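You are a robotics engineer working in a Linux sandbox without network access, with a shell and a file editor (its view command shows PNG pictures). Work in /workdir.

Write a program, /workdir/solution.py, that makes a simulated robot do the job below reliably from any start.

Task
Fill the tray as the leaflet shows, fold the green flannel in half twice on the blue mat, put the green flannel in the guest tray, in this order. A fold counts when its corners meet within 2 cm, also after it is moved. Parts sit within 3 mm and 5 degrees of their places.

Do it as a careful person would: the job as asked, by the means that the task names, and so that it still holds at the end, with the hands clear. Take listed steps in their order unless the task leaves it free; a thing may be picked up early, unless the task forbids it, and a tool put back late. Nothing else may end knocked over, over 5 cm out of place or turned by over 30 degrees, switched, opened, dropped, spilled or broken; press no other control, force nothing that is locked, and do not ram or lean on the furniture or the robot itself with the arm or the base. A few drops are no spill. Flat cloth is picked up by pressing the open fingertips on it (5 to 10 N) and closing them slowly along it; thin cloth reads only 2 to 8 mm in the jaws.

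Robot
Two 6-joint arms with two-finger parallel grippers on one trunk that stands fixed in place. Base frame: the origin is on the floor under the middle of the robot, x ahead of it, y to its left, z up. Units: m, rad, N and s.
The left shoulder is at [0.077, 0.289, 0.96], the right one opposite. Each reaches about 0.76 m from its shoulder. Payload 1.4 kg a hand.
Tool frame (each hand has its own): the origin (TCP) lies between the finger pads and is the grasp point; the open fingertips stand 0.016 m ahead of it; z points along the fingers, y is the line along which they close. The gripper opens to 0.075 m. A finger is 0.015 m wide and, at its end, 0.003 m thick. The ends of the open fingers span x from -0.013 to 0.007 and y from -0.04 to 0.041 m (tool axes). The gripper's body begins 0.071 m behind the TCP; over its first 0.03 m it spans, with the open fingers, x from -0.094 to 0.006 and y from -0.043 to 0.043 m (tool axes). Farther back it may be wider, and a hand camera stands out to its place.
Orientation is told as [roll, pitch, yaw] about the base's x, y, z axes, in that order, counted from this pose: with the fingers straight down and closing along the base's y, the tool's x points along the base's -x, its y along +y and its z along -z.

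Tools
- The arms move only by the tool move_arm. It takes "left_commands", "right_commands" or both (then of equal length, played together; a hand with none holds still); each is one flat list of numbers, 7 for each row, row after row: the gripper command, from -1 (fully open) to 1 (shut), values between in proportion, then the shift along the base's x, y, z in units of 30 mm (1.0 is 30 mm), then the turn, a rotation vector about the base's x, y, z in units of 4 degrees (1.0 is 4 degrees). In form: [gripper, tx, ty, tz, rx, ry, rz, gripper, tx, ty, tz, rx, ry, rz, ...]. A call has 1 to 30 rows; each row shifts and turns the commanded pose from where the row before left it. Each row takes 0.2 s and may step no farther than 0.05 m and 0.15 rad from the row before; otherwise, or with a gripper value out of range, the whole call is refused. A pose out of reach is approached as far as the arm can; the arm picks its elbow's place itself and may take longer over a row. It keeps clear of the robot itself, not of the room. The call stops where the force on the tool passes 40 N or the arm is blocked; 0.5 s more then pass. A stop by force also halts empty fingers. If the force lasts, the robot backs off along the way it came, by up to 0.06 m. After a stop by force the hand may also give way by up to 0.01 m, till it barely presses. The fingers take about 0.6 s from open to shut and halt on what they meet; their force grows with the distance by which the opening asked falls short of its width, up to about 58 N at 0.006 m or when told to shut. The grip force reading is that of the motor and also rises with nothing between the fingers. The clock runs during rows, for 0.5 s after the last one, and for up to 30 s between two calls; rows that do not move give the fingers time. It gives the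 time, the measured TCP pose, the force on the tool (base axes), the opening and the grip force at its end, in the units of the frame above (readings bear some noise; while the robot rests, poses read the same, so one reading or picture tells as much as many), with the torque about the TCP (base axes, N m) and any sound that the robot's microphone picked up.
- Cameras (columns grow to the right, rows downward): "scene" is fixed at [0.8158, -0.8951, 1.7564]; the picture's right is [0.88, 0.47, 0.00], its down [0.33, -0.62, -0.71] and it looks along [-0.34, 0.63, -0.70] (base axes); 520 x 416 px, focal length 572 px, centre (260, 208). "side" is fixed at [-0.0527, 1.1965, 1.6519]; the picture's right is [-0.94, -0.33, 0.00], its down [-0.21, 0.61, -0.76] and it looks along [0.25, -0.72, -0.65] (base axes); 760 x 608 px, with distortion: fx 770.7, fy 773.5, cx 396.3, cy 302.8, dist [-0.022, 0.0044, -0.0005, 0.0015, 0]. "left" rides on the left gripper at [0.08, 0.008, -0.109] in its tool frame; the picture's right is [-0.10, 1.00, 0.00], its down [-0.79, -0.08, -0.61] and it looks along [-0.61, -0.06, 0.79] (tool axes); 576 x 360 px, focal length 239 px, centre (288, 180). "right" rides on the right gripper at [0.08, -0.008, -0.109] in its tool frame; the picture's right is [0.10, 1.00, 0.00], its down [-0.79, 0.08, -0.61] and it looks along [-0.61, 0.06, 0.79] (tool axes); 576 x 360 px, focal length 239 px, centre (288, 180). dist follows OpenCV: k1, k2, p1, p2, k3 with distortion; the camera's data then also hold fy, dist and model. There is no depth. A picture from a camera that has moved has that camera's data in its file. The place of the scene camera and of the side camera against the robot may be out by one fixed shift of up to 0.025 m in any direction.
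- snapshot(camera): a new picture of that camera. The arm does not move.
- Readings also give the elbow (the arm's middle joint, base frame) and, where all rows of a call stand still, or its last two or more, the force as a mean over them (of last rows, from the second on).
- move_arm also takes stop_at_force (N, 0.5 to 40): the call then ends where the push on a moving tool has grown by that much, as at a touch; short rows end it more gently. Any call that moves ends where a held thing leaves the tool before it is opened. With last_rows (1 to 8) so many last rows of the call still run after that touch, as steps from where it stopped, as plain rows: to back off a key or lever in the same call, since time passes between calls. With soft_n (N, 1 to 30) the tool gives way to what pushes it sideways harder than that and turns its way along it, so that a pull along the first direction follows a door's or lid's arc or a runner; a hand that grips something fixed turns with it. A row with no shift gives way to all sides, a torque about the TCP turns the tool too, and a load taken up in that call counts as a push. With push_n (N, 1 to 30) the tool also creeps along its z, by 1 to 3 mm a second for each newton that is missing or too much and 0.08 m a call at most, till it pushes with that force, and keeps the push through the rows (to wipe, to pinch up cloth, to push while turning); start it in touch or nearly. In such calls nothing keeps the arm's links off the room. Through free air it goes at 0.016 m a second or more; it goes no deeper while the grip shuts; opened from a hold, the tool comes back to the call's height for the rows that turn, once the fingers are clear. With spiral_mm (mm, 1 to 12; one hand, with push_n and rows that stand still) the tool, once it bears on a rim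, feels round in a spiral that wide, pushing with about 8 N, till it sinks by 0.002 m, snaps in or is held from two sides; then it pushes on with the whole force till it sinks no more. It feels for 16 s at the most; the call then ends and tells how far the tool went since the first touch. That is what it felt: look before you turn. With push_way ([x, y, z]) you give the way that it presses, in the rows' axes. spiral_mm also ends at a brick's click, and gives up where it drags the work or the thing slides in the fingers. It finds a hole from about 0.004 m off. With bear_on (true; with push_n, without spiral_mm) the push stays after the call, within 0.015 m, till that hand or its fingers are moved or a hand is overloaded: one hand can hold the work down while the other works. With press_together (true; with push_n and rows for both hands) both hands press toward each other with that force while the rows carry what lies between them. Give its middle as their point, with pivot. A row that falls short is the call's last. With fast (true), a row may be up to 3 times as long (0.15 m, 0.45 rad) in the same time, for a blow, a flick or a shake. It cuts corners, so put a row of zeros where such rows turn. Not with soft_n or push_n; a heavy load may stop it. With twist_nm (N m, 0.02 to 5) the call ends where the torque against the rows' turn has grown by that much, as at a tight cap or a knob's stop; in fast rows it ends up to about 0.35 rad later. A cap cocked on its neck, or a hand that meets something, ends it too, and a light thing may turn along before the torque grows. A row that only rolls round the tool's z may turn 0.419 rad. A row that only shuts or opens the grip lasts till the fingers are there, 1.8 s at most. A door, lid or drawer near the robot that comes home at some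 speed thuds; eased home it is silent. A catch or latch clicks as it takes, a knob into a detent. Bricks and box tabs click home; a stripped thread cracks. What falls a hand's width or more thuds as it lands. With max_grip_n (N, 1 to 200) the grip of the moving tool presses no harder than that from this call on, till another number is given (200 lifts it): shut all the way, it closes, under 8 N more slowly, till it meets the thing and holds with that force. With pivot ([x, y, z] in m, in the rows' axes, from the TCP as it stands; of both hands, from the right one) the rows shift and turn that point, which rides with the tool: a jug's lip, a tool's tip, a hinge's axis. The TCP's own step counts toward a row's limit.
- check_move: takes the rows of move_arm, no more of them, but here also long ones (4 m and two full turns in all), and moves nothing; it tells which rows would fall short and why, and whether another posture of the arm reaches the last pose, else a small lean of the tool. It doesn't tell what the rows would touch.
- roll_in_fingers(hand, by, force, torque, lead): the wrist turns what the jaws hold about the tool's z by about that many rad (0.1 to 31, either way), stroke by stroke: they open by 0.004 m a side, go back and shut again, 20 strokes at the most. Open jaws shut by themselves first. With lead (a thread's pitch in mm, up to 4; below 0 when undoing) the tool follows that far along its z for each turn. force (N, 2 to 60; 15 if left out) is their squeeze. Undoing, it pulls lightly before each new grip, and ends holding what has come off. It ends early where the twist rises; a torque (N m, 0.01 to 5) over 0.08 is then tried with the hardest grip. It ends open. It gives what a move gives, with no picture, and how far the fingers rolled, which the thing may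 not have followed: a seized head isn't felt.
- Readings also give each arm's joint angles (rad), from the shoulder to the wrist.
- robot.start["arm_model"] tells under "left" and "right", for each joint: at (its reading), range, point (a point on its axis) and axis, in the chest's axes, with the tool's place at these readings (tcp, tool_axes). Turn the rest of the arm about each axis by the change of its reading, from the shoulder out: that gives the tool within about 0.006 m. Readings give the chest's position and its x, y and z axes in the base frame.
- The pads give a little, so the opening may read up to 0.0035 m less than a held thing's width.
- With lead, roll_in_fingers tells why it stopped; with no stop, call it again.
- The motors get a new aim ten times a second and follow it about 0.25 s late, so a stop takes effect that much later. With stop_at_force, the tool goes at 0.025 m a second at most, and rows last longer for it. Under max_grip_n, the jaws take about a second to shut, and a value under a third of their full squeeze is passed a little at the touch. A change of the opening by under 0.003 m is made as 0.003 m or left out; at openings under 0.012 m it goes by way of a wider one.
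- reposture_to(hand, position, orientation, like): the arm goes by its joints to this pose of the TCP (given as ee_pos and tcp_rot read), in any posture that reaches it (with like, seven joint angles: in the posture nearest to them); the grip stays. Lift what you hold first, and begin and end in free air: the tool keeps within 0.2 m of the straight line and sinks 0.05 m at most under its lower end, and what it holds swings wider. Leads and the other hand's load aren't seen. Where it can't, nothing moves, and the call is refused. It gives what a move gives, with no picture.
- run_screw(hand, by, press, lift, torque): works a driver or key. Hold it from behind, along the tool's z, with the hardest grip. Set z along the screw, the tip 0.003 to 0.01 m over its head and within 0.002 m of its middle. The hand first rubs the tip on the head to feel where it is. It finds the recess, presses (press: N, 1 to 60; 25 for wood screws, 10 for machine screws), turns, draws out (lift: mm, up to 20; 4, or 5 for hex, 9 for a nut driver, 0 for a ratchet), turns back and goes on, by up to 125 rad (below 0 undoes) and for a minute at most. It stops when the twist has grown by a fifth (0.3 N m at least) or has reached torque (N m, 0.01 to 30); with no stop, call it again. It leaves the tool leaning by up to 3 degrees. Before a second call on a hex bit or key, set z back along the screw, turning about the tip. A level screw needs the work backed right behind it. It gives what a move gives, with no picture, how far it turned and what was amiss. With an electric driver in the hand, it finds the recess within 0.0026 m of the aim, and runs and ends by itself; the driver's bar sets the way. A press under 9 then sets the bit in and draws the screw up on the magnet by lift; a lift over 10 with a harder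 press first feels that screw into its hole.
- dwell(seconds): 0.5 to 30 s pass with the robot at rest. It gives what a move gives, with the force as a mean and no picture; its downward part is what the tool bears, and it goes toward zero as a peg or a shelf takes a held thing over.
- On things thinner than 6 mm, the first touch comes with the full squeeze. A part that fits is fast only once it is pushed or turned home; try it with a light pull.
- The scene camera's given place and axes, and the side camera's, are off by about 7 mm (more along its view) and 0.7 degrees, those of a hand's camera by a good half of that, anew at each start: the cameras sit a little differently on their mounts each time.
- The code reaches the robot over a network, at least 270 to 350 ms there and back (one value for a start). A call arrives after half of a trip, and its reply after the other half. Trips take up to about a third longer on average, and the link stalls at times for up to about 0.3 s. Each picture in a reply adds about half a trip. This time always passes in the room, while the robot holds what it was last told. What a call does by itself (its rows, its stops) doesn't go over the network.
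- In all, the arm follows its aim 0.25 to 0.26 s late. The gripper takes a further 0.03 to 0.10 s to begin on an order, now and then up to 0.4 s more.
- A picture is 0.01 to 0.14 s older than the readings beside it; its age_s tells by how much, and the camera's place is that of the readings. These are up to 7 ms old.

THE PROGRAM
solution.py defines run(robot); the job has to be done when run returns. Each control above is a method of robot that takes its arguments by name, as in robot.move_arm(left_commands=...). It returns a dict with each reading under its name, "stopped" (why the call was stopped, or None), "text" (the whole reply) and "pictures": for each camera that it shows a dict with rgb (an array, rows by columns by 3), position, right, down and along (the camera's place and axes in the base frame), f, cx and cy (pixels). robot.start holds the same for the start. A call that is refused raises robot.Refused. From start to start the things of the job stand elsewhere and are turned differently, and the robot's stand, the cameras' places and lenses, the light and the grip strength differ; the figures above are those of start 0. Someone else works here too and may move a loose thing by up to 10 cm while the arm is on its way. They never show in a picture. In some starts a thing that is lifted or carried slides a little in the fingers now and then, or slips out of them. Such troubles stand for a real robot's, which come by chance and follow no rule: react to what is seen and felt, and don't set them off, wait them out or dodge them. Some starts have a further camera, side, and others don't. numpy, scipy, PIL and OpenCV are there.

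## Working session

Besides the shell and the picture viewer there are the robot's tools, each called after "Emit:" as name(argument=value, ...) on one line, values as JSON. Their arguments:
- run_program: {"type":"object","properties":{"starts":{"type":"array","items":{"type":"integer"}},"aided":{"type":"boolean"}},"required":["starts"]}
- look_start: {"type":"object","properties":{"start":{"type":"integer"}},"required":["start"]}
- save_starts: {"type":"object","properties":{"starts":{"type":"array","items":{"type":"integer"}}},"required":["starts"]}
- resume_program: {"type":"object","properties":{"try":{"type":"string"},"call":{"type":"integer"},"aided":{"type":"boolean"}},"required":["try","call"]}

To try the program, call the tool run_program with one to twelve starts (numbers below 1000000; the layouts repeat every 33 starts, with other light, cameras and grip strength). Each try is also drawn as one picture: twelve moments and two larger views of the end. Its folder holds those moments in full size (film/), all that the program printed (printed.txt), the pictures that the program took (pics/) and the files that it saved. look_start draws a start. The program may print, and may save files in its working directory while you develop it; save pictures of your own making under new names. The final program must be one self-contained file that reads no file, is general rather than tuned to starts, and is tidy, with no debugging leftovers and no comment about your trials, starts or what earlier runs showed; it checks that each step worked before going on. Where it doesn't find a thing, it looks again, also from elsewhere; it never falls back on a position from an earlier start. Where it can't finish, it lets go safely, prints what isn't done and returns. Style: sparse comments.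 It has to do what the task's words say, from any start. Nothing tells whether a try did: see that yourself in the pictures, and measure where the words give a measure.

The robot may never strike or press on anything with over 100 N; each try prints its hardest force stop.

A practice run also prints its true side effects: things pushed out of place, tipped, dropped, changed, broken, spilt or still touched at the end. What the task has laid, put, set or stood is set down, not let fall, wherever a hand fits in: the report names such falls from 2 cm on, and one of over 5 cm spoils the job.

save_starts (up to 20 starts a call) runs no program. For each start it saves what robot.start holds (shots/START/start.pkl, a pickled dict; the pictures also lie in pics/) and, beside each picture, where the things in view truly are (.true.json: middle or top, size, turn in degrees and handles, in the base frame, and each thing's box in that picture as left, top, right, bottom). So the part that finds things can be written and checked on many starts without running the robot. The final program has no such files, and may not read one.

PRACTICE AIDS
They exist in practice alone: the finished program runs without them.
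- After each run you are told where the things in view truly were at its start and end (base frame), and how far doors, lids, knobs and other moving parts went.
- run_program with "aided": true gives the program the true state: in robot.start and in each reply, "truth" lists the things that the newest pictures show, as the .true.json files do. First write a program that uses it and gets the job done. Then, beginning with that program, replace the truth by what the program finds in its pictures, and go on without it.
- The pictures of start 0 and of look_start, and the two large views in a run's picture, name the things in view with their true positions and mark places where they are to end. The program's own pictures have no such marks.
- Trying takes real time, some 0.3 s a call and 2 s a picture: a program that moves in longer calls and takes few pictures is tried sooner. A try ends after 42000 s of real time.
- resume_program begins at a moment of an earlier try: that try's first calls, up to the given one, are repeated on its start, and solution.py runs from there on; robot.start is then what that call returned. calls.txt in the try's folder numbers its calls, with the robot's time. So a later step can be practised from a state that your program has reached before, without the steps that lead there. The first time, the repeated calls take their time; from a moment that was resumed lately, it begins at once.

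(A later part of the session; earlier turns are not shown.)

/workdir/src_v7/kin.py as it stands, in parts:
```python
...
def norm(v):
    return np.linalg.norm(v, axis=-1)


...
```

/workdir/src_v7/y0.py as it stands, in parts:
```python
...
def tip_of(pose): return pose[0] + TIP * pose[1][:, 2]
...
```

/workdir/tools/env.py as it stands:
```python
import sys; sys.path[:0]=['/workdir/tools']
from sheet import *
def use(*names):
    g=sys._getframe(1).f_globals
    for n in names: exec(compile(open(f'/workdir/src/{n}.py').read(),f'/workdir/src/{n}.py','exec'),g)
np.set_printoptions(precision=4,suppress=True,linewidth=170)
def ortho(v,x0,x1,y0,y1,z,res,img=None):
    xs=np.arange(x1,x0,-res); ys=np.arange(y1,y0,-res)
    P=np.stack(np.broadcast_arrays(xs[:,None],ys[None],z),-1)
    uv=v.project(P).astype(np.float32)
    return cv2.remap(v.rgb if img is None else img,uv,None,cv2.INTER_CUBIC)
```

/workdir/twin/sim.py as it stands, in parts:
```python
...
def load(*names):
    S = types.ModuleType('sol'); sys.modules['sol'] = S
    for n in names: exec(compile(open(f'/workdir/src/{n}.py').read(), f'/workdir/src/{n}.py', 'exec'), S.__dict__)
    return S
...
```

```bash
cd /workdir; cat src/cloth.py
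```

```text
# ---------------------------------------------------------------- handling the flannel

ACROSS = np.pi / 2
AHEAD, LEFT = np.array([1.0, 0.0]), np.array([0.0, 1.0])
TRAIL_WAY = towards(0.9)
LEAST_LEAN = {'left': 0.0, 'right': 0.35}
SLIDE = 0.007
# What the shut jaws read at the least on a ridge of two layers, and of three.
TWO_LAYERS, THREE_LAYERS = 0.0071, 0.0098
# The packet, trailed by a point off its middle, lands turned by this much.
SKEW = -0.14


def off_the_plate(pose):
    """The pose, tipped about its fingertips till its camera keeps clear of the robot's base plate."""
    for tilt in np.arange(0, 0.31, 0.02):
        tipped = tip_pose(tip_of(pose), ry(tilt) @ pose[1])
        if robot_distance(carry(tipped, [0.085, 0, -0.117])) > 0.047:
            break
    return tipped


class Flannel:
    def __init__(self, rig):
        self.rig = rig
        self.left, self.right = rig.arms['left'], rig.arms['right']
        self.mat_corner = rig.world.mat[:2] - MAT_HALF
        self.station = self.choose_station()
        self.folds = 0
        self.loose = None
        self.tried = []
        self.deadline = np.inf

    def choose_station(self):
        """Where the near right corner is to lie: well on the mat, yet within the right arm's reach."""
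        for share in np.linspace(1, 0, 11):
            roomy = np.maximum(self.mat_corner + [0.06, 0.052], [0.295, 0.15])
            tight = np.maximum(self.mat_corner + [0.02, 0.012], [0.295, 0.1])
            spot = tight + share * (roomy - tight)
            if self.pinch_pose(self.right, spot + 0.03, ACROSS, most=0.62):
                break
        return spot

    def floor(self, xy):
        return float(floor_at(xy, self.rig.world.tray))

    def level(self, xy, heading):
        """Whether a pinch there stays on the table or on the floor of the bay."""
        spots = xy + np.array(list(itertools.product((-0.01, 0.01), np.linspace(-0.032, 0.032, 9)))) @ rz(heading)[:2, :2].T
        floors = floor_at(spots, self.rig.world.tray)
        return floors.min() == floors.max() < TABLE + TRAY_HIGH and spots[:, 0].min() > self.mat_corner[0] - 0.02

    def pinch_pose(self, arm, xy, heading, top=0.005, most=0.77, roll=0.0, width=0.06):
        if not self.level(xy, heading):
            return None
        tip = at(xy - SLIDE * towards(heading) * (arm is self.right), self.floor(xy) + top)
        pose = arm.leaning(off_the_plate(tip_pose(tip, rz(heading) @ rx(-roll) @ DOWN)), heading, most, 0.06, LEAST_LEAN[arm.hand])
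        if not pose or not arm.reaches(shifted(pose, 0.03 * UP), 0.02) or robot_distance(carry(pose, [0.085, 0, -0.117])) < 0.045:
            return None
        alone = arm is self.right and not self.holds(self.left)
        return pose if self.rig.clearance(arm, [arm.joints_for(shifted(pose, 0.006 * UP))], width, floor=0, alone=alone) > 0.003 else None

    def pinch_along(self, arm, xy, way, top=0.005, stray=1.5):
        """A pose that closes as nearly along that way as the arm can, or None."""
        for off in sorted(np.linspace(-stray, stray, 17), key=abs):
            for heading in sorted(wrap(bearing(way) + off + np.array([ACROSS, -ACROSS])), key=lambda h: abs(wrap(h - 1.0))):
                pose = self.pinch_pose(arm, xy, heading, top)
                if pose:
                    return pose
        return None

    def hold(self, arm, tip, heading, toward=None):
        for back in np.arange(0, 1, 0.05) * np.sign(heading - facing(arm.hand, tip)):
            pose = arm.leaning(off_the_plate(tip_pose(tip, tool_rot(heading - back, 0))), toward, least=LEAST_LEAN[arm.hand])
            if pose:
                return pose
        raise Trouble(f'the {arm.hand} arm cannot hold the flannel there')

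    def rolled(self, arm, tip, heading, roll):
        """A pose that tilts the pinched ridge about its own length."""
        for lean in np.arange(LEAST_LEAN[arm.hand], 1.2, 0.025):
            pose = tip_pose(tip, rz(heading) @ rx(-roll) @ ry(-lean) @ DOWN)
            if arm.reaches(pose, 0.04):
                return pose
        raise Trouble(f'the {arm.hand} arm cannot hold the flannel there')

    def has_room(self, arm, poses, opening=None, margin=0.002):
        return self.rig.clearance(arm, list(map(arm.joints_for, poses)), opening, TABLE - 0.008 - margin, alone=True) > margin

    def glide(self, paths, pace, **options):
        for arm, poses in paths.items():
            if not self.has_room(arm, poses):
                raise Trouble(f'the {arm.hand} hand has no room')
        return self.rig.follow({arm.hand: poses for arm, poses in paths.items()}, pace, **options)

    @staticmethod
    def holds(arm):
        return arm.grip > 0.99 and 0.0007 < arm.opening < 0.035

    def check_hold(self, *arms):
        if not all(map(self.holds, arms)):
            raise Trouble('the flannel is not in the fingers')

    def hover(self, arm, pose, width):
        if pose is None:
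            raise Trouble(f'the {arm.hand} hand cannot pinch the flannel where it lies')
        if arm is self.right:
            self.make_way()
        if not self.rig.travel(arm, arm.leaning(shifted(pose, 0.07 * UP)) or pose, opening=width):
            raise Trouble(f'the {arm.hand} hand was stopped on its way')

    def pinch(self, poses, force=7.0, shift=np.zeros(3)):
        """From hovering, press the open fingertips on the cloth and close them slowly."""
        rig = self.rig
        if not rig.follow({arm.hand: [shifted(pose, 0.03 * UP), shifted(pose, 0.014 * UP)] for arm, pose in poses.items()}, 0.02):
            raise Trouble('the fingers were stopped above the flannel')
        presses = {arm: 0.7 * at(pose[0] - arm.pose[0], 0) - (0.003 + force * arm.give(pose)) * UP for arm, pose in poses.items()}
        rig.follow({arm.hand: [shifted(pose, presses[arm])] for arm, pose in poses.items()}, 0.01, rest=1)
        if not self.jaws(poses, 0, 10, shift):
            self.jaws(poses, 0, 1)
        rig.follow({arm.hand: [shifted(pose, shift + 0.012 * UP)] for arm, pose in poses.items()}, 0.02)
        self.check_hold(*poses)

    def take(self, arm, pose, width=0.058, **options):
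        self.hover(arm, pose, width)
        self.pinch({arm: pose}, **options)

    def jaws(self, arms, width, rows, shift=np.zeros(3)):
        return self.rig.send({arm.hand: [shifted(arm.aim, shift * (k + 1) / rows) for k in range(rows)] for arm in arms},
                             {arm.hand: 1 - 2 * np.linspace(arm.opening, width, rows + 1)[1:].clip(0, JAW) / JAW for arm in arms})

    def move(self, tips, headings=None, pace=0.03, toward=None, **options):
        """Take the fingertips through these points, leaning as little as they may; headings are those at the end."""
        chains = {arm: np.array([tip_of(arm.aimed())] + list(points)) for arm, points in tips.items()}
        counts = np.maximum(1, np.ceil(np.max([norm(np.diff(c, axis=0)) for c in chains.values()], 0) / 0.03)).astype(int)
        paths = {}
        for arm, points in chains.items():
            R = arm.aimed()[1]
            upright = turn(cross(R[:, 2], -UP) * np.arccos(min(-R[2, 2], 1)) / max(norm(R[:2, 2]), 1e-9)) @ R
            first = bearing(-upright[:, 0])
            steps = [a + (b - a) * (k + 1) / n for a, b, n in zip(points, points[1:], counts) for k in range(n)]
            turns = np.linspace(first, (headings or {}).get(arm, first), len(steps) + 1)[1:]
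            off = turn_vec(R @ self.hold(arm, points[0], first, toward)[1].T)
            paths[arm] = []
            for k, (tip, heading) in enumerate(zip(steps, turns)):
                pose = self.hold(arm, tip, heading, toward)
                eased = tip_pose(tip, turn(off * max(0, 1 - (k + 1) / 4)) @ pose[1])
                paths[arm].append(eased if arm.reaches(eased, 0.01) else pose)
        return self.glide(paths, pace, **options)

    def carry(self, tips, *arguments, **options):
        arrived = self.move(tips, *arguments, **options)
        self.check_hold(*tips)
        if not arrived:
            raise Trouble('the hands were stopped with the flannel')

    def let_go(self, *arms, width=0.05):
        self.jaws(arms, width, 4)
        self.rise(*arms)

    def rise(self, *arms):
        self.rig.follow({arm.hand: [arm.leaning(shifted(arm.aimed(), 0.07 * UP), margin=0.0) or arm.aimed()] for arm in arms}, 0.025)

    def overlook(self, y, ahead=0.0, heading=ACROSS):
        for more in np.arange(0, 0.2, 0.04):
            with contextlib.suppress(Trouble):
                pose = self.hold(self.left, [max(self.mat_corner[0] + 0.08 + ahead, 0.3), y + more, TABLE + 0.26], heading)
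                if self.rig.clearance(self.left, [self.left.joints_for(pose)], JAW) > 0.015:
                    return self.rig.travel(self.left, pose, opening=JAW)
        return False

    def make_way(self):
        """Take the empty left hand out of the right one's part of the mat."""
        if not self.holds(self.left) and tip_of(self.left.aimed())[1] < self.station[1] + 0.24:
            self.overlook(self.station[1] + 0.3)

    def survey(self, height=0.005, rows=(0.25, 0.11), more=False):
        """The flannel's outline; with more, it is looked at from further places if part of it is out of sight."""
        def from_above(*place):
            self.overlook(*place)
            return self.rig.look(self.left)

        views = [from_above(self.station[1] + y) for y in rows] + [from_above(self.station[1] + rows[-1], -0.04, 0.0)]
        outline = Outline(self.rig.world, views, height)
        for y, ahead in ((0.0, 0.06), (0.4, 0.06), (-0.15, 0.0)):
            if more and (not outline.found or outline.hidden.mean() > 0.03):
                views.append(from_above(self.mat_corner[1] + y, ahead))
                outline = Outline(self.rig.world, views, height)
        if not outline.found:
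            raise Trouble('the flannel is not to be seen')
        return outline

    def both(self, path, span, headings=None, origin=None, **options):
        """Carry both hands side by side; the path gives how far ahead of the station and how high."""
        x, y = self.station + [0, 0.03] if origin is None else origin
        self.carry({arm: [[x + ahead, y + aside, TABLE + z] for ahead, z in path]
                    for arm, aside in ((self.right, 0), (self.left, span))}, headings, **options)

    # ---- spreading

    def pick(self, corners, top_layer=False, most=JAW):
        """Pinch the first of these places that the left hand reaches; of too many layers, the top one."""
        left = self.left
        for corner in corners:
            rim = self.pinch_along(left, corner.tip + (0.022 if corner.square else 0.016) * corner.inward, corner.inward)
            inner = self.pinch_along(left, corner.tip + 0.052 * corner.inward, corner.inward, 0.005 + 0.006 * 2 ** self.folds - 0.003, 0.8)
            if rim and not top_layer:
                self.take(left, rim)
                note('picked', self, corner.tip - self.station, corner.square)
                if not inner or left.opening < most:
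                    return
                self.let_go(left, width=0.058)
            elif not inner:
                continue
            self.take(left, inner, force=5.0, shift=0.012 * UP)
            note('picked top', self, corner.tip - self.station, corner.square)
            return
        raise Trouble('the flannel lies out of reach')

    def lay_tail(self, start):
        """Let the flannel hang from the left hand, set its lowest part down there and draw it out."""
        left = self.left
        tip = tip_of(left.aimed())
        way = towards(np.arccos(min((self.rig.world.mat[0] + 0.155 - start[0]) / 0.39, TRAIL_WAY[0])))
        path = [at(start + along * way, TABLE + z) for along, z in ((0.0, 0.43), (0.01, 0.385), (0.36, 0.06), (0.39, 0.025))]
        self.carry({left: [tip + 0.08 * UP, at((tip + path[0]) / 2, TABLE + 0.38), path[0]]}, {left: bearing(way) - ACROSS}, pace=0.04, rest=2)
        self.folds, self.loose = 0, None
        self.carry({left: path[1:]})

    def see_tail(self):
        """The places to pinch at the end of what the left hand has drawn out, the outermost first."""
        views, grips = [], []
        for along in (0.05, 0.15):
            with contextlib.suppress(Trouble):
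                views.append(self.rig.inspect(self.right, at(self.station + along * TRAIL_WAY, TABLE), 0.28))
            outline = Outline(self.rig.world, views, near=self.station)
            if outline.found:
                end = Corner(outline, (outline.points @ TRAIL_WAY).argmin())
                grips = [c for c in outline.grips(lambda spot: -spot @ TRAIL_WAY) if (c.tip - end.tip) @ TRAIL_WAY < 0.025] or [end]
                if end.seen:
                    break
        if not grips:
            raise Trouble('the flannel is not to be seen')
        return grips

    def take_tail(self, outline):
        """Trail the flannel by one end after another, till the right hand can take a single corner at the other end."""
        left, right = self.left, self.right

        def merit(spot):
            if self.loose is not None:
                return -2 * norm(spot - self.loose)
            return norm(spot - outline.centre) - 0.1 * sum(norm(spot - other) < 0.05 for other in self.tried[-3:])

        grips = outline.grips(merit)
        self.tried += [c.tip for c in grips[:1]]
        for attempt in range(5):
            self.pick(grips, self.folds > 0, TWO_LAYERS if attempt else THREE_LAYERS)
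            start = self.station
            for _ in range(3):
                self.lay_tail(start)
                grips = self.see_tail()
                tail = grips[0]
                long = norm(tip_of(left.pose)[:2] - tail.tip) > 0.33 - 0.01 * attempt
                pose = tail.seen and self.pinch_along(right, tail.tip + 0.022 * tail.inward, tail.inward)
                note('kite', self, norm(tip_of(left.pose)[:2] - tail.tip), tail.tip - self.station, tail.square, bool(pose))
                if pose or not long and self.level(tail.tip, 0.0):
                    break
                self.rig.park(right)
                start = np.maximum(start + np.clip(self.station - tail.tip, -0.08, 0.08), self.station - 0.05)
            if pose and long:
                self.carry({left: [tip_of(left.aimed()) - at(0.04 * TRAIL_WAY, 0)]})
                self.take(right, pose)
                note('corner taken', self)
                if right.opening < 0.0074:
                    return
                self.let_go(right)
            self.rig.park(right)
            self.let_go(left)
        raise Trouble('no corner of the flannel came free')

    def lay(self, span, hang, origin=None):
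        """Let the cloth hang from both hands, then draw it onto the mat so that its lowest part stays behind."""
        start, headings = -0.075, {self.left: ACROSS + 0.2, self.right: ACROSS - 0.4}
        self.both([(0.08, 0.22), (0.08, 0.325), (start, 0.32)], span, headings, origin, rest=3)
< truncated lines 288-295 >
..._down(self.left)

    def put_down(self, arm):
        if arm is self.right:
            self.make_way()
        x, y, _ = tip_of(arm.aimed())
        for ahead in np.arange(0.08 if arm is self.left else 0.04, -0.12, -0.02):
            with contextlib.suppress(Trouble):
                if self.has_room(arm, [self.hold(arm, [x + ahead, y, TABLE + 0.016], ACROSS)]):
                    break
        self.carry({arm: [[x + ahead, y, TABLE + 0.022]]}, {arm: ACROSS})
        self.let_go(arm)

    def spread(self, outline):
        """Trail the flannel by two opposite corners, then change the left hand over to the corner between them and trail it again."""
        right = self.right
        self.take_tail(outline)
        for span in (0.275, 0.228):
            self.trail(span)
            outline = self.survey()
            note('trailed', self, bool(outline.near_edge()), outline.area / SHEET ** 2)
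            grips = [c for c in outline.grips(lambda spot: -spot[0]) if norm(at(c.tip, TABLE) - tip_of(right.pose)) > 0.15]
            if outline.near_edge() or span < 0.25:
                break
            self.pick(grips, most=TWO_LAYERS + 0.0007)
        self.put_down(right)
        self.rig.park(right)
        self.loose = grips[0].tip if grips and grips[0].square else None
        return outline

    def recover(self):
        """Lay down whatever is held, on the mat, and clear the hands."""
        left, right = self.left, self.right
        with contextlib.suppress(Trouble):
            if self.holds(left) and self.holds(right):
                self.trail(np.clip(norm(tip_of(left.pose) - tip_of(right.pose)), 0.21, 0.27))
        with contextlib.suppress(Trouble):
            if self.holds(left) and not self.holds(right) and tip_of(left.pose)[2] > TABLE + 0.035:
                self.free_hand(right)
                self.rig.park(right)
                self.lay_tail(self.station)
        for arm in (left, right):
            for spot in self.station + np.array([[0.12, 0.06], [0.05, 0.04], [0.0, 0.02]]) + 0.2 * LEFT * (arm is left):
                with contextlib.suppress(Trouble):
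                    if self.holds(arm) and tip_of(arm.pose)[2] > TABLE + 0.035:
                        self.make_way()
                        self.carry({arm: [at(spot, TABLE + 0.025)]})
            self.free_hand(arm)
        self.rig.park(right)

    def free_hand(self, arm):
        if arm.grip > -0.3 or tip_of(arm.pose)[2] < TABLE + 0.06:
            self.let_go(arm)

    # ---- folding

    def corner_pinch(self, arm, corner):
        """A pinch at a near corner that closes across the near edge."""
        ahead, inward = (corner.first, corner.second) if arm is self.right else (corner.second, corner.first)
        return self.pinch_along(arm, corner.tip + 0.018 * ahead + 0.013 * inward, -left_of(inward) * SIDE[arm.hand], stray=0.4)

    def hand_over(self, corner):
        """Pull a corner to where the right hand reaches it."""
        self.pick([corner])
        tip = tip_of(self.left.aimed())
        self.carry({self.left: [at(spot, TABLE + z) for spot, z in ((tip, 0.04), (self.station + 0.025, 0.04), (self.station + 0.03, 0.016))]})
        self.let_go(self.left)

    def take_near_corners(self, corners):
        corners = {self.left: corners[1], self.right: corners[0]}
        poses = {arm: self.corner_pinch(arm, corner) for arm, corner in corners.items()}
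        for arm, pose in poses.items():
            self.hover(arm, all(poses.values()) and pose or None, 0.055)
        for arm, rough in corners.items():
            corner = Outline(self.rig.world, [self.rig.look(arm)], near=rough.tip).corner_near(rough.tip, rough.inward, 0.02)
            poses[arm] = corner and self.corner_pinch(arm, corner) or poses[arm]
        self.pinch(poses)
        note('near taken', self)
        if max(arm.opening for arm in poses) > 0.007:
            raise Trouble('a corner is doubled')

    def laid_corners(self, spots, within):
        """Each hand's camera finds the corner that lies below its own."""
        corners = [Outline(self.rig.world, [self.rig.look(arm)], near=spot).corner_near(spot, AHEAD + side * LEFT, within)
                   for arm, spot, side in zip((self.right, self.left), spots, (1, -1))]
        note('laid', self, [c and c.tip for c in corners])
        if None in corners or abs(norm(corners[0].tip - corners[1].tip) - SHEET) > 0.015:
            return None
        return np.array([c.tip for c in corners])

    def fold_once(self, corners):
        """Lift the near edge, lay the far half down first, and bring the held corners back onto the others."""
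        self.take_near_corners(corners)
        arms, span = (self.right, self.left), SHEET - 0.028
        origin = np.array([max(self.mat_corner[0] + 0.035, 0.31), self.station[1] + 0.025])
        self.both([(0.08, 0.12)], span, dict.fromkeys(arms, ACROSS), origin)
        nearest, skewed = max(self.mat_corner[0] + 0.005, 0.302), 0
        while True:
            self.lay(span, 0.285, origin)
            for path in ([(0.17, 0.11), (0.1, 0.095)], [(0.135, 0.1)]):
                self.both(path, span, None, origin, pace=0.025)
                below = self.laid_corners(origin + [[0.015, -0.015], [0.015, span + 0.014]], 0.07)
                if below is not None:
                    break
            if below is None or abs(below[0, 0] - below[1, 0]) > 0.05:
                skewed += 1
            elif below[0, 0] < nearest:
                origin = origin + (nearest - below[0, 0] + 0.012) * AHEAD
                skewed += 0.4
            else:
                break
            if skewed >= 2:
                raise Trouble('the lower half does not lie flat')
        along = unit(below[1] - below[0])
        ahead = -left_of(along)
        deeper = 0.4 * np.clip(below[:, 0] - origin[0] - 0.012, -0.02, 0.025)
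        spots = below + np.outer([0.025, 0.039] + deeper, ahead) + np.outer([0.001, -0.012], along)
        sags = np.zeros((2, 3))

        def glide(*path):
            self.glide({arm: [self.rolled(arm, at(spot + more * ahead, TABLE + z) - sag, bearing(along), 0.55) for more, z in path]
                        for arm, spot, sag in zip(arms, spots, sags)}, 0.015)

        glide((0.02, 0.055), (0.012, 0.04))
        sags = np.array([tip_of(arm.pose) - tip_of(arm.aimed()) for arm in arms]).clip(-0.008, 0.008)
        glide((0, 0.02))
        self.check_hold(*arms)
        note('down', self, [tip_of(arm.pose) - at(spot, TABLE) for arm, spot in zip(arms, spots)], sags)
        self.folds, self.loose = 1, below[1]
        self.jaws(arms, 0.022, 4)
        glide((-0.035, 0.028), (-0.04, 0.046))
        self.rise(*arms)
        return below

    def fold_again(self, quad):
        """Turn the strip's left end over onto its right end."""
        left, rig = self.left, self.rig
        ahead = unit(quad[1] - quad[0] + quad[2] - quad[3])
        along = unit(quad[0] - quad[3])
        heading = bearing(left_of(along))
        spot, scoop = quad[3] + 0.07 * unit(quad[2] - quad[3]) + 0.026 * along, at(0.032 * along, 0)
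        for again in (True, False):
            self.take(left, self.pinch_pose(left, spot, heading, roll=0.2, width=0.072), 0.072, shift=scoop)
            note('end taken', self)
            if left.opening > TWO_LAYERS - 0.0004 or not again:
                break
            self.jaws([left], 0.072, 6, -scoop)
            self.rise(left)

        def poses(origin, path, eased=0.0):
            return [self.rolled(left, at(origin + y * along, TABLE + z), heading, eased - roll) for y, z, roll in path]

        self.glide({left: poses(spot, ((0.032, 0.025, 0), (0.042, 0.065, 0.2), (0.08, 0.1, 0.5)))}, 0.02)
        self.check_hold(left)
        view = rig.inspect(self.right, at(quad[0] + 0.03 * ahead, TABLE), 0.25)
        rig.park(self.right)
        corner = self.follow_corner(view, quad[0], -along, ahead)
        note('still corner', self, corner, corner - quad[0])
        end = corner + 0.065 * left_of(along) - 0.036 * along
        for eased in np.arange(0, 0.41, 0.08):
            down = poses(end, ((-0.107, 0.115, 0.8), (-0.052, 0.095, 1.0), (-0.012, 0.06, 1.05), (0, 0.036, 1.05)), eased)
            away = poses(end, ((0.028, 0.036, 0.95), (0.062, 0.045 + 0.03 * eased, 0.85), (0.07, 0.11, 0.5)), eased)
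            if self.has_room(left, down + away, 0.035, 0.007):
                break
        self.glide({left: down}, 0.018)
        self.check_hold(left)
        note('down2', self, tip_of(left.pose) - at(end, TABLE), eased)
        self.folds, self.loose = 2, corner
        self.jaws([left], 0.035, 4)
        self.glide({left: away}, 0.012)

    def follow_corner(self, view, corner, along, ahead):
        """Where the two edges that met near this corner meet now."""
        outline = Outline(self.rig.world, [view], 0.008, near=corner)
        points = outline.points - corner if outline.found else np.zeros((0, 2))
        u, v = points @ along, points @ ahead
        ends, sides = u[(u < 0.04) & (v > 0.015) & (v < 0.06)], v[(v < 0.03) & (u > 0.03) & (u < 0.08)]
        if min(len(ends), len(sides)) < 10:
            raise Trouble('the strip has shifted')
        return corner + np.median(ends) * along + np.median(sides) * ahead

    def lay_out(self, afresh):
        """The two near corners of the flannel once it lies open; with afresh, it is spread even if it seems to."""
        outline, handed = self.survey(0.005 + 0.005 * self.folds, more=True), False
        while self.rig.time < self.deadline:
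            ends = None if afresh or self.folds else outline.near_edge()
            note('SURVEY', self, ends and [c.tip - self.station for c in ends], outline.area / SHEET ** 2)
            if ends and self.corner_pinch(self.right, ends[0]):
                return ends
            if ends and not handed:
                self.hand_over(ends[0])
                outline, handed = self.survey(more=True), True
            else:
                outline, afresh, handed = self.spread(outline), False, False
                if self.loose is None and not outline.near_edge():
                    outline = self.survey(more=True)
        raise Trouble('the flannel does not come to lie open')

    def fold_twice(self, afresh):
        self.fold_once(self.lay_out(afresh))
        self.rig.park(self.right)
        quad = self.survey(0.008).quad()
        note('strip', self, quad - self.station)
        if np.abs(norm(np.roll(quad, -1, 0) - quad) - SHEET * np.array([0.5, 1, 0.5, 1])).max() > 0.035:
            raise Trouble('the first fold is askew')
        self.fold_again(quad)
        return self.find_packet(quad[0] + 0.08)

    # ---- moving the folded flannel

    def in_bay(self, xy):
        return self.floor(xy) > TABLE

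    def find_packet(self, centre):
        """Its corners, counterclockwise from the one where the flannel's four corners lie."""
        outline = self.survey(self.floor(centre) - TABLE + 0.014, (centre[1] - self.station[1] - 0.05,))
        quad = np.roll(outline.quad(), self.in_bay(centre), 0)
        self.loose = quad[0]
        if np.abs(norm(np.roll(quad, -1, 0) - quad) - SHEET / 2 - 0.005).max() > 0.04:
            raise Trouble('the flannel is not folded square')
        return quad

    def move_packet(self, quad, to_bay):
        """Lift the packet by the edge beside its loose corners, and trail it onto the mat or into the bay."""
        left, tray = self.left, self.rig.world.tray
        if to_bay:
            centre, yaw = carry(flat_pose(tray), at(BAY + [0.0, -0.007], 0))[:2], tray[2] - ACROSS - SKEW
        else:
            centre, yaw = np.maximum(self.station + [0.1, 0.12], [0.4, 0]), -SKEW
        ahead = unit(quad[1] - quad[0] + quad[2] - quad[3])
        rim, heading = quad[0] + 0.045 * unit(quad[3] - quad[0]), bearing(left_of(ahead))
        for spare, roll in ((0.0115, 0.2), (0.008, 0.15), (0.005, 0.1)):
            width = JAW - 0.0115 + spare
            spot = rim + (width / 2 - spare) * ahead
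            pose = self.pinch_pose(left, spot, heading, 0.011, roll=roll, width=width)
            if pose:
                break
        self.take(left, pose, width, force=8.0, shift=at((width / 2 - 0.0075) * ahead, 0))
        note('packet taken', self, spare)
        lift = [at(spot + x * ahead, self.floor(spot) + z) for x, z in ((0.03, 0.045), (0.06, 0.12), (0.08, 0.19))]
        path = ((0.094, 0.19), (0.094, 0.135), (0.051, 0.115), (0.001, 0.065), (-0.014, 0.04), (-0.024, TUNE["z"]))
        points = carry((at(centre, self.floor(centre)), rz(yaw)), [(x, -0.033, z) for x, z in path])
        self.carry({left: lift}, pace=0.02)
        if to_bay != self.in_bay(spot):
            clear_of_parts = [min(lift[-1][0], points[0, 0]), max(lift[-1][1], points[0, 1]), TABLE + 0.2]
            self.carry({left: [clear_of_parts]}, {left: min(heading, yaw + ACROSS)}, pace=0.025)
        self.carry({left: points[:1]}, {left: yaw + ACROSS}, pace=0.025, rest=2)
        note('over bay', self)
        self.loose = centre + 0.11 * towards(yaw - 0.75 * np.pi)
        self.carry({left: points[1:]}, pace=0.015)
        self.let_go(left, width=0.06)
        self.rig.world.tray_may_move(0.001)
        return self.find_packet(centre)

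    # ---- checking

    def peek(self, arm, target, heading, tilt):
        """A close look from that side, as slanting as the arm allows up to that tilt; None if there is none."""
        for slant, distance in itertools.product(np.arange(tilt, max(tilt - 0.5, 0) - 0.01, -0.15), (0.17, 0.2, 0.24)):
            ray = at(np.sin(slant) * towards(heading), -np.cos(slant))
            for lean, swerve in itertools.product(np.arange(0, 1.1, 0.1), (0, 0.5, -0.5, 1.0, -1.0)):
                z = tool_rot(facing(arm.hand, target) + swerve, lean)[:, 2]
                if not 0.15 < np.arccos(z @ ray) < 0.9:
                    continue
                x = -unit(ray - (ray @ z) * z)
                R = np.column_stack([x, cross(z, x), z])
                pose = target - distance * ray - R @ [0.08, 0.008 * SIDE[arm.hand], -0.109], R
                if arm.reaches(pose, 0.05) and tip_of(pose)[2] > TABLE + 0.065 and self.rig.clearance(arm, [arm.joints_for(pose)], JAW) > 0.022:
                    with contextlib.suppress(Trouble):
                        if self.rig.travel(arm, pose, JAW):
                            return self.rig.look(arm)
        return None

    def look_closely(self, quad):
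        """Views of the loose corners from above and from both sides."""
        inward = unit(quad[2] - quad[0])
        arm = self.left if self.in_bay(quad.mean(0)) else self.right
        target = at(quad[0], self.floor(quad.mean(0)) + 0.012)
        if arm is self.right:
            self.make_way()
        views = [self.peek(arm, target, bearing(inward) + off, tilt) for off, tilt in ((0, 0.15), (0.7, 0.9), (0, 0.9), (-0.7, 0.9))]
        if arm is self.right:
            self.rig.park(arm)
        return [view for view in views if view]
```

```bash
cd /workdir; cat src/z12.py; cat tools/n9.py
```

```text
def rel(rig, ids):
    c = corners(rig)[ids]
    return mm(c[1:, :2] - c[0, :2]) + ' z' + mm(c[:, 2] - TABLE) + ' max ' + mm(norm(c[:, None, :2] - c[:, :2]).max())
def worst(rig):
    c = corners(rig)[:, :2]; return norm(c[:, None] - c).max()
def layer_ids():
    held = [a for a in DEV['log'] if a[0] == 'down'][-1]
    T, T2 = (norm(held[2] - tip_of(held[3][h][0])).argmin() for h in ('right', 'left'))
    return [(2 * T - T2) % 4, T, (2 * T2 - T) % 4, T2]
def tray_state(rig):
    t = true_of('guest tray')
    return t and mm(np.array(t['centre'])[:2] - DEV['tray'][:2]) + '%.1f' % t['yaw']
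def measure(f, tag, q):
    rig, ids = f.rig, layer_ids(); bay = f.in_bay(q.mean(0))
    centre = carry(flat_pose(rig.world.tray), at(BAY, 0))[:2] if bay else np.maximum(f.station + [0.1, 0.12], [0.4, 0])
    say('STATE', tag, rel(rig, ids), 'quad', mm(q - centre), 'tray', tray_state(rig))
    w = worst(rig)
    if w < 0.045:
        views = f.look_closely(q)
        say('peek', 'BAY' if bay else 'F2', *[v.n for v in views], 'ids', *ids)
    note('state', f, tag, q, ids)
    return w
def cloth_lab(rig, until):
    f = Flannel(rig); rng = np.random.default_rng(int(rig.world.tray[0] * 1e6)); fails = 0; f.deadline = until - 120
    say('station', f.station, f.mat_corner)
    def hop(q, to_bay):
        inside = f.in_bay(q.mean(0)); TUNE['z'] = float(rng.choice([0.038, 0.052]))
        q = f.move_packet(q, to_bay)
        return q, measure(f, 'HOP %s>%s %s' % ('mb'[inside], 'mb'[to_bay], mm(TUNE['z'])), q)
    while DEV['t'] < until - 250:
        try:
            q = f.fold_twice(fails % 3 == 2); fails = 0
            w = measure(f, 'F2', q)
            if 0.018 < w < 0.03 and DEV['t'] < until: q, w = hop(q, False)
            if w < 0.026 and DEV['t'] < until:
                q, w = hop(q, True)
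                if w < 0.03 and DEV['t'] < until: q, w = hop(q, True)
        except Exception as e:
            fails += 1
            note('TROUBLE', f, repr(e), [t.name for t in traceback.extract_tb(e.__traceback__)[1:6]])
            with contextlib.suppress(Trouble): f.recover()
def fake_fill(rig):
    tray = Fixtures(rig.world)
    for part in kit(tray):
        part.put(part.seat, tray); rig.things.append(part)
TUNE = {}
REAL = [[0.48, 0.425], [0.38, 0.475], [0.43, 0.525]]
def run(robot):
    rig = begin(robot)
    if min(norm(np.array(REAL) - DEV['tray'][:2] - [0.025, 0.425])) < 0.001:
        filler = Filler(rig)
        try: filler.fill()
        except Exception as e:
            say('FILL FAILED', traceback.format_exc()); return
        say('FILLED', [p.name for p in filler.parts if not p.seated])
        rig.lowest, rig.heap = TABLE, 0.0
        rig.send({hand: [arm.aim] for hand, arm in rig.arms.items()}, max_grip_n=200)
    else: fake_fill(rig)
    cloth_lab(rig, 2000)
    rig.picture('scene')
import pickle, sys, glob, numpy as np
from env import *; use('kin')
def mm(a): return '(' + ','.join('%3.0f' % (x * 1000) for x in a) + ')'
for run in sys.argv[1:]:
  for d in sorted(glob.glob(f'../runs/{run}_start*')):
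    try: log = pickle.load(open(d + '/notes.pkl', 'rb'))
    except Exception as e: continue
    for i, (tag, a, c, arms) in enumerate(log):
        if tag != 'down': continue
        T, T2 = (np.linalg.norm(c - tip_of(arms[h][0]), axis=1).argmin() for h in ('right', 'left'))
        ids = [(2 * T - T2) % 4, T, (2 * T2 - T) % 4, T2]
        out = d[-11:].replace('start', '') + ' held r%s l%s' % (mm((c[T] - tip_of(arms['right'][0]))), mm(c[T2] - tip_of(arms['left'][0])))
        f1 = None
        for tag2, a2, c2, arms2 in log[i + 1:i + 8]:
            if tag2 == 'down': break
            k = c2[ids]
            if tag2 in ('strip', 'end taken') and not f1:
                f1 = 1; out += ' F1 %s %s' % (mm(k[1] - k[0]), mm(k[3] - k[2]) if tag2 == 'strip' else '')
            if tag2 in ('end taken', 'still corner'): out += ' w%.1f' % (arms2['left'][1] * 1000)
            if tag2 == 'state' and a2[0] == 'F2':
                out += ' F2 T%s T\'%s B\'%s' % (mm((k[1] - k[0])[:2]), mm(k[3] - k[0]), mm(k[2] - k[0])); break
        print(out)
```

```bash
cd /workdir; cat src/z0.py | cut -c1-220; sed -n 286,297p src/cloth.py; cat > tools/h1.py <<'E'
import pickle, sys, glob, numpy as np
from env import *; use('kin')
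def mm(a): return '(' + ','.join('%3.0f' % (x * 1000) for x in a) + ')'
def mx(k): return np.linalg.norm(k[:, None, :2] - k[:, :2], axis=2).max() * 1000
for run in sys.argv[1:]:
  for d in sorted(glob.glob(f'../runs/{run}_start*')):
    try: log = pickle.load(open(d + '/notes.pkl', 'rb'))
    except Exception as e: continue
    prev = None
    for i, (tag, a, c, arms) in enumerate(log):
        if tag == 'state':
            ids = a[2]
            if a[0].startswith('HOP') and prev is not None and log[i - 1][0] == 'over bay':
                t, o = log[i - 2], log[i - 1]
                k0, k = prev[ids], c[ids]
                def local(e):
                    pose = e[3]['left'][0]; R = pose[1]
                    y = R[:, 1].copy(); y[2] = 0; y /= np.linalg.norm(y)
                    if False: pass
                    ahead = -y; lf = np.array([-ahead[1], ahead[0], 0])
                    return (e[2][ids] - tip_of(pose)) @ np.array([ahead, lf, [0, 0, 1]]).T
                print(d[-11:].replace('start', ''), a[0][4:], '%2.0f>%2.0f' % (mx(k0), mx(k)), 'w%4.1f %4.1f' % (t[3]['left'][1] * 1000, o[3]['left'][1] * 1000), 'hang', *map(mm, local(o)))
            prev = c
E
cd tools; python h1.py 048 049 | cut -c1-200
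```

```text
def flannel(): return true_of('green flannel')
def tell(tag=''):
    t = flannel()
    say(tag, t and {k: t[k] for k in ('centre', 'own_corners', 'top_z', 'lies_open') if k in t})
def begin(robot):
    rig = Rig(robot)
    for t in robot.start.get('truth') or []:
        if t['name'] == 'blue mat': DEV['tray'] = np.array(t.get('top', t.get('centre'))) - [0.025, 0.425, 0]
    rig.first = get_bearings(rig); rig.first = None
    say('world', rig.world.tray, rig.world.mat, DEV.get('tray'))
    return rig
def corners(rig): return np.array([mine(rig, c) for c in flannel()['own_corners']])
def mm(a):
    if isinstance(a, (list, tuple)): return '[' + ' '.join(mm(b) for b in a) + ']'
    if isinstance(a, np.ndarray): return '(' + ','.join(mm(b) for b in a) + ')'
    return '%.0f' % (a * 1000) if isinstance(a, float) else str(a)
def note(tag, f, *a):
    rig = f.rig
    if 'taken' in tag or 'picked' in tag or tag in ('down', 'down2', 'over bay', 'reopening', 'stretched'): rig.picture('scene')
    out = [tag] + [mm(b) for b in a]
    if flannel():
        c = corners(rig); out += ['| T', mm(c - [0, 0, TABLE]), 'open', flannel().get('lies_open')]
        DEV.setdefault('log', []).append((tag, a, c, {h: (arm.pose, arm.opening) for h, arm in rig.arms.items()}))
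        pickle.dump(DEV['log'], open('notes.pkl', 'wb'))
        for arm in rig.arms.values():
            if arm.grip > .9 and arm.opening > .0005:
                d = c - tip_of(arm.pose); k = norm(d).argmin(); out += ['|', arm.hand[0], k, mm(d[k]), 'w%.1f' % (arm.opening * 1000)]
    say(*out)
def spread_of(rig):
    c = corners(rig)[:, :2]
    return mm(np.array([norm(c[i] - c[j]) for i, j in ((0, 1), (1, 2), (2, 3), (3, 0), (0, 2), (1, 3))]))
def resume(robot, path):
    rig, DEV['tray'] = load_rig(robot, '/workdir/runs/' + path)
    return rig
        start, headings = -0.075, {self.left: ACROSS + 0.2, self.right: ACROSS - 0.4}
        self.both([(0.08, 0.22), (0.08, 0.325), (start, 0.32)], span, headings, origin, rest=3)
        note('stretched', self, span, tip_of(self.left.pose)[1] - tip_of(self.right.pose)[1])
        self.folds, self.loose = 0, None
        self.both([(start, hang + 0.012), (start + 0.03, hang - 0.008), (0.07, hang - 0.026)], span, None, origin, pace=0.025)
        self.both([(0.19, hang - 0.15)], span, dict.fromkeys(headings, ACROSS), origin, pace=0.025)

    def trail(self, span):
        self.lay(span, 0.26)
        self.put_down(self.left)

    def put_down(self, arm):
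048_68 m>b 38 24>23 w11.8 11.0 hang (-33,-23, -7) (-27,-31,  5) (-13,-23, 46) (-19,-23, 13)
048_74 m>m 38 22>37 w10.3 10.0 hang (-32,-27, 13) (-19,-45, 15) ( -2,-23, 57) (-18,-22, 31)
048_79 m>b 52 18>20 w11.4 10.8 hang (-15,-27,-14) (-27,-32, -2) ( -5,-36, 37) (-13,-42, 27)
048_81 m>b 52 24>26 w10.6 10.1 hang (-16,-34,  1) (-15,-34, 16) (  5,-21, 44) ( -5,-19, 55)
048_86 m>b 52 36>33 w 8.6  8.3 hang (-17,-17, 13) (-20,-35, 14) (  4, -9, 56) ( -4,-18, 56)
048_95 m>b 52 29>26 w12.6 11.8 hang (-27,-25,-10) (-17,-31, 21) (-15,-21, 32) (-23,-21,  8)
49_100 m>m 38 25>15 w12.2 12.0 hang (-28,-29, -1) (-29,-24, 14) ( -6,-26, 59) (-17,-32, 55)
49_100 m>b 38 15>11 w12.5 11.0 hang (-15,-28,-24) (-23,-32, -8) (-25,-26, 15) (-26,-33, -3)
49_100 b>b 52 11>14 w12.5 12.2 hang (-15,-29, -8) (-23,-35,  2) (-25,-34, 28) (-30,-42, 14)
49_101 m>b 52 14>14 w11.4 10.3 hang (-27,-21, -3) (-32,-31, 13) (  3,-28, 49) ( -8,-32, 52)
49_101 b>b 52 14>14 w11.8 11.4 hang (-21,-23, -2) (-28,-27,  9) (  2,-30, 46) (-16,-39, 41)
49_101 m>b 38 16>21 w12.5 11.8 hang (-14,-26, -9) (-16,-26,  1) (-17,-18, 45) (-17,-34, 37)
49_101 b>b 52 21>23 w12.5 12.2 hang ( -7,-26, -0) (-16,-30,  8) (-17,-21, 37) ( -7,-35, 40)
49_104 m>m 38 20>19 w14.8 14.2 hang ( -8,-18,  2) ( -9,-18, 11) (-10,-18, 40) (-16,-27, 38)
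49_104 m>b 52 19>21 w14.8 13.3 hang (-18,-20, -6) (-16,-25,  4) (-18,-26, 26) (-26,-36,  7)
49_104 b>b 38 21>21 w13.3 12.8 hang (-21,-33, -4) (-18,-37,  9) (-20,-28, 34) (-25,-43, 12)
49_107 m>m 52 26>19 w12.4 12.2 hang (-38,-10,  1) (-30,-31, 19) ( -4,-29, 45) (-28,-29, 26)
49_107 m>b 52 19>17 w12.1 11.0 hang (-26,-31, -2) (-26,-37,  8) (  1,-30, 47) (-25,-32, 13)
49_107 b>b 38 17>19 w11.9 11.5 hang (-18,-29,  3) (-22,-34, 15) (  5,-28, 44) (-18,-33, 28)
49_107 m>m 52 26>16 w10.6 10.4 hang (-22,-36, -5) (-28,-34,  6) ( 16,-25, 62) (  8,-39, 38)
49_107 m>b 52 16>22 w11.9 11.2 hang (-14,-29,-14) (-17,-40, -8) ( 25,-27, 50) ( 11,-27, 53)
49_107 b>b 38 22>16 w 9.5  9.5 hang (-15,-18, -4) (-22,-35, 28) (  6,-30, 47) ( -6,-37, 43)
49_108 m>m 38 25>31 w11.7 11.6 hang ( -6,-16,  2) ( -5,-11, 13) ( -8,-15, 38) (-18,-28, 29)
49_111 m>m 38 19>45 w12.6 12.3 hang (-23,-28, -1) (-21,-37,  8) ( 11,-28, 51) ( -9,-25, 63)
49_111 m>m 52 21>25 w10.4 10.4 hang (-32,-23, -0) (-30,-28, 23) (  9,-20, 66) (-10,-33, 56)
49_111 m>b 38 25>20 w10.1 10.1 hang (-14,-15, -8) (-19,-40, 13) ( -4,-32, 42) ( -6,-44, 27)
49_111 b>b 52 20>23 w11.5 11.2 hang (-18,-14, -9) (-25,-36, 15) (-14,-31, 43) (-14,-45, 24)
49_111 m>m 52 22>23 w10.6 10.4 hang (-24,-25, -8) (-30,-29,  9) (  4,-32, 60) (  0,-40, 26)
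49_111 m>b 38 23>48 w11.8 10.9 hang (-14,-18, -9) (-19,-32, -1) (  0,-42, 42) ( -5,-39, 30)
49_115 m>m 38 27>13 w11.1 10.9 hang (-33,-18,  6) (-22,-34, 34) ( 10,-26, 55) (-21,-33, 47)
49_115 m>b 38 13>32 w14.6 10.4 hang (-20,-13,-10) (-18,-38, 27) ( -4,-36, 46) (-21,-43, 36)
49_130 m>m 52 20>20 w12.2 12.2 hang (-19,-20, -4) (-11,-46, 30) (-13,-32, 47) ( -0,-28, 32)
49_130 m>b 52 20>38 w11.5 11.5 hang (-24,-27, -4) (-17,-46, 25) (-12,-27, 55) ( -6,-34, 37)
049_93 m>m 52 22>21 w16.6 15.1 hang ( -4,-26,  3) ( -4,-27, 19) (-12,-25, 36) (-14,-33, 27)
049_93 m>b 52 21>17 w12.2 11.8 hang ( -5, -8, 11) ( -9,-25, 13) (-12,-21, 44) (-15,-32, 22)
049_93 b>b 38 17>19 w13.0 12.8 hang (-16,-14, -7) (-16,-21,  4) ( -1,-30, 59) (-31,-27, 11)
```

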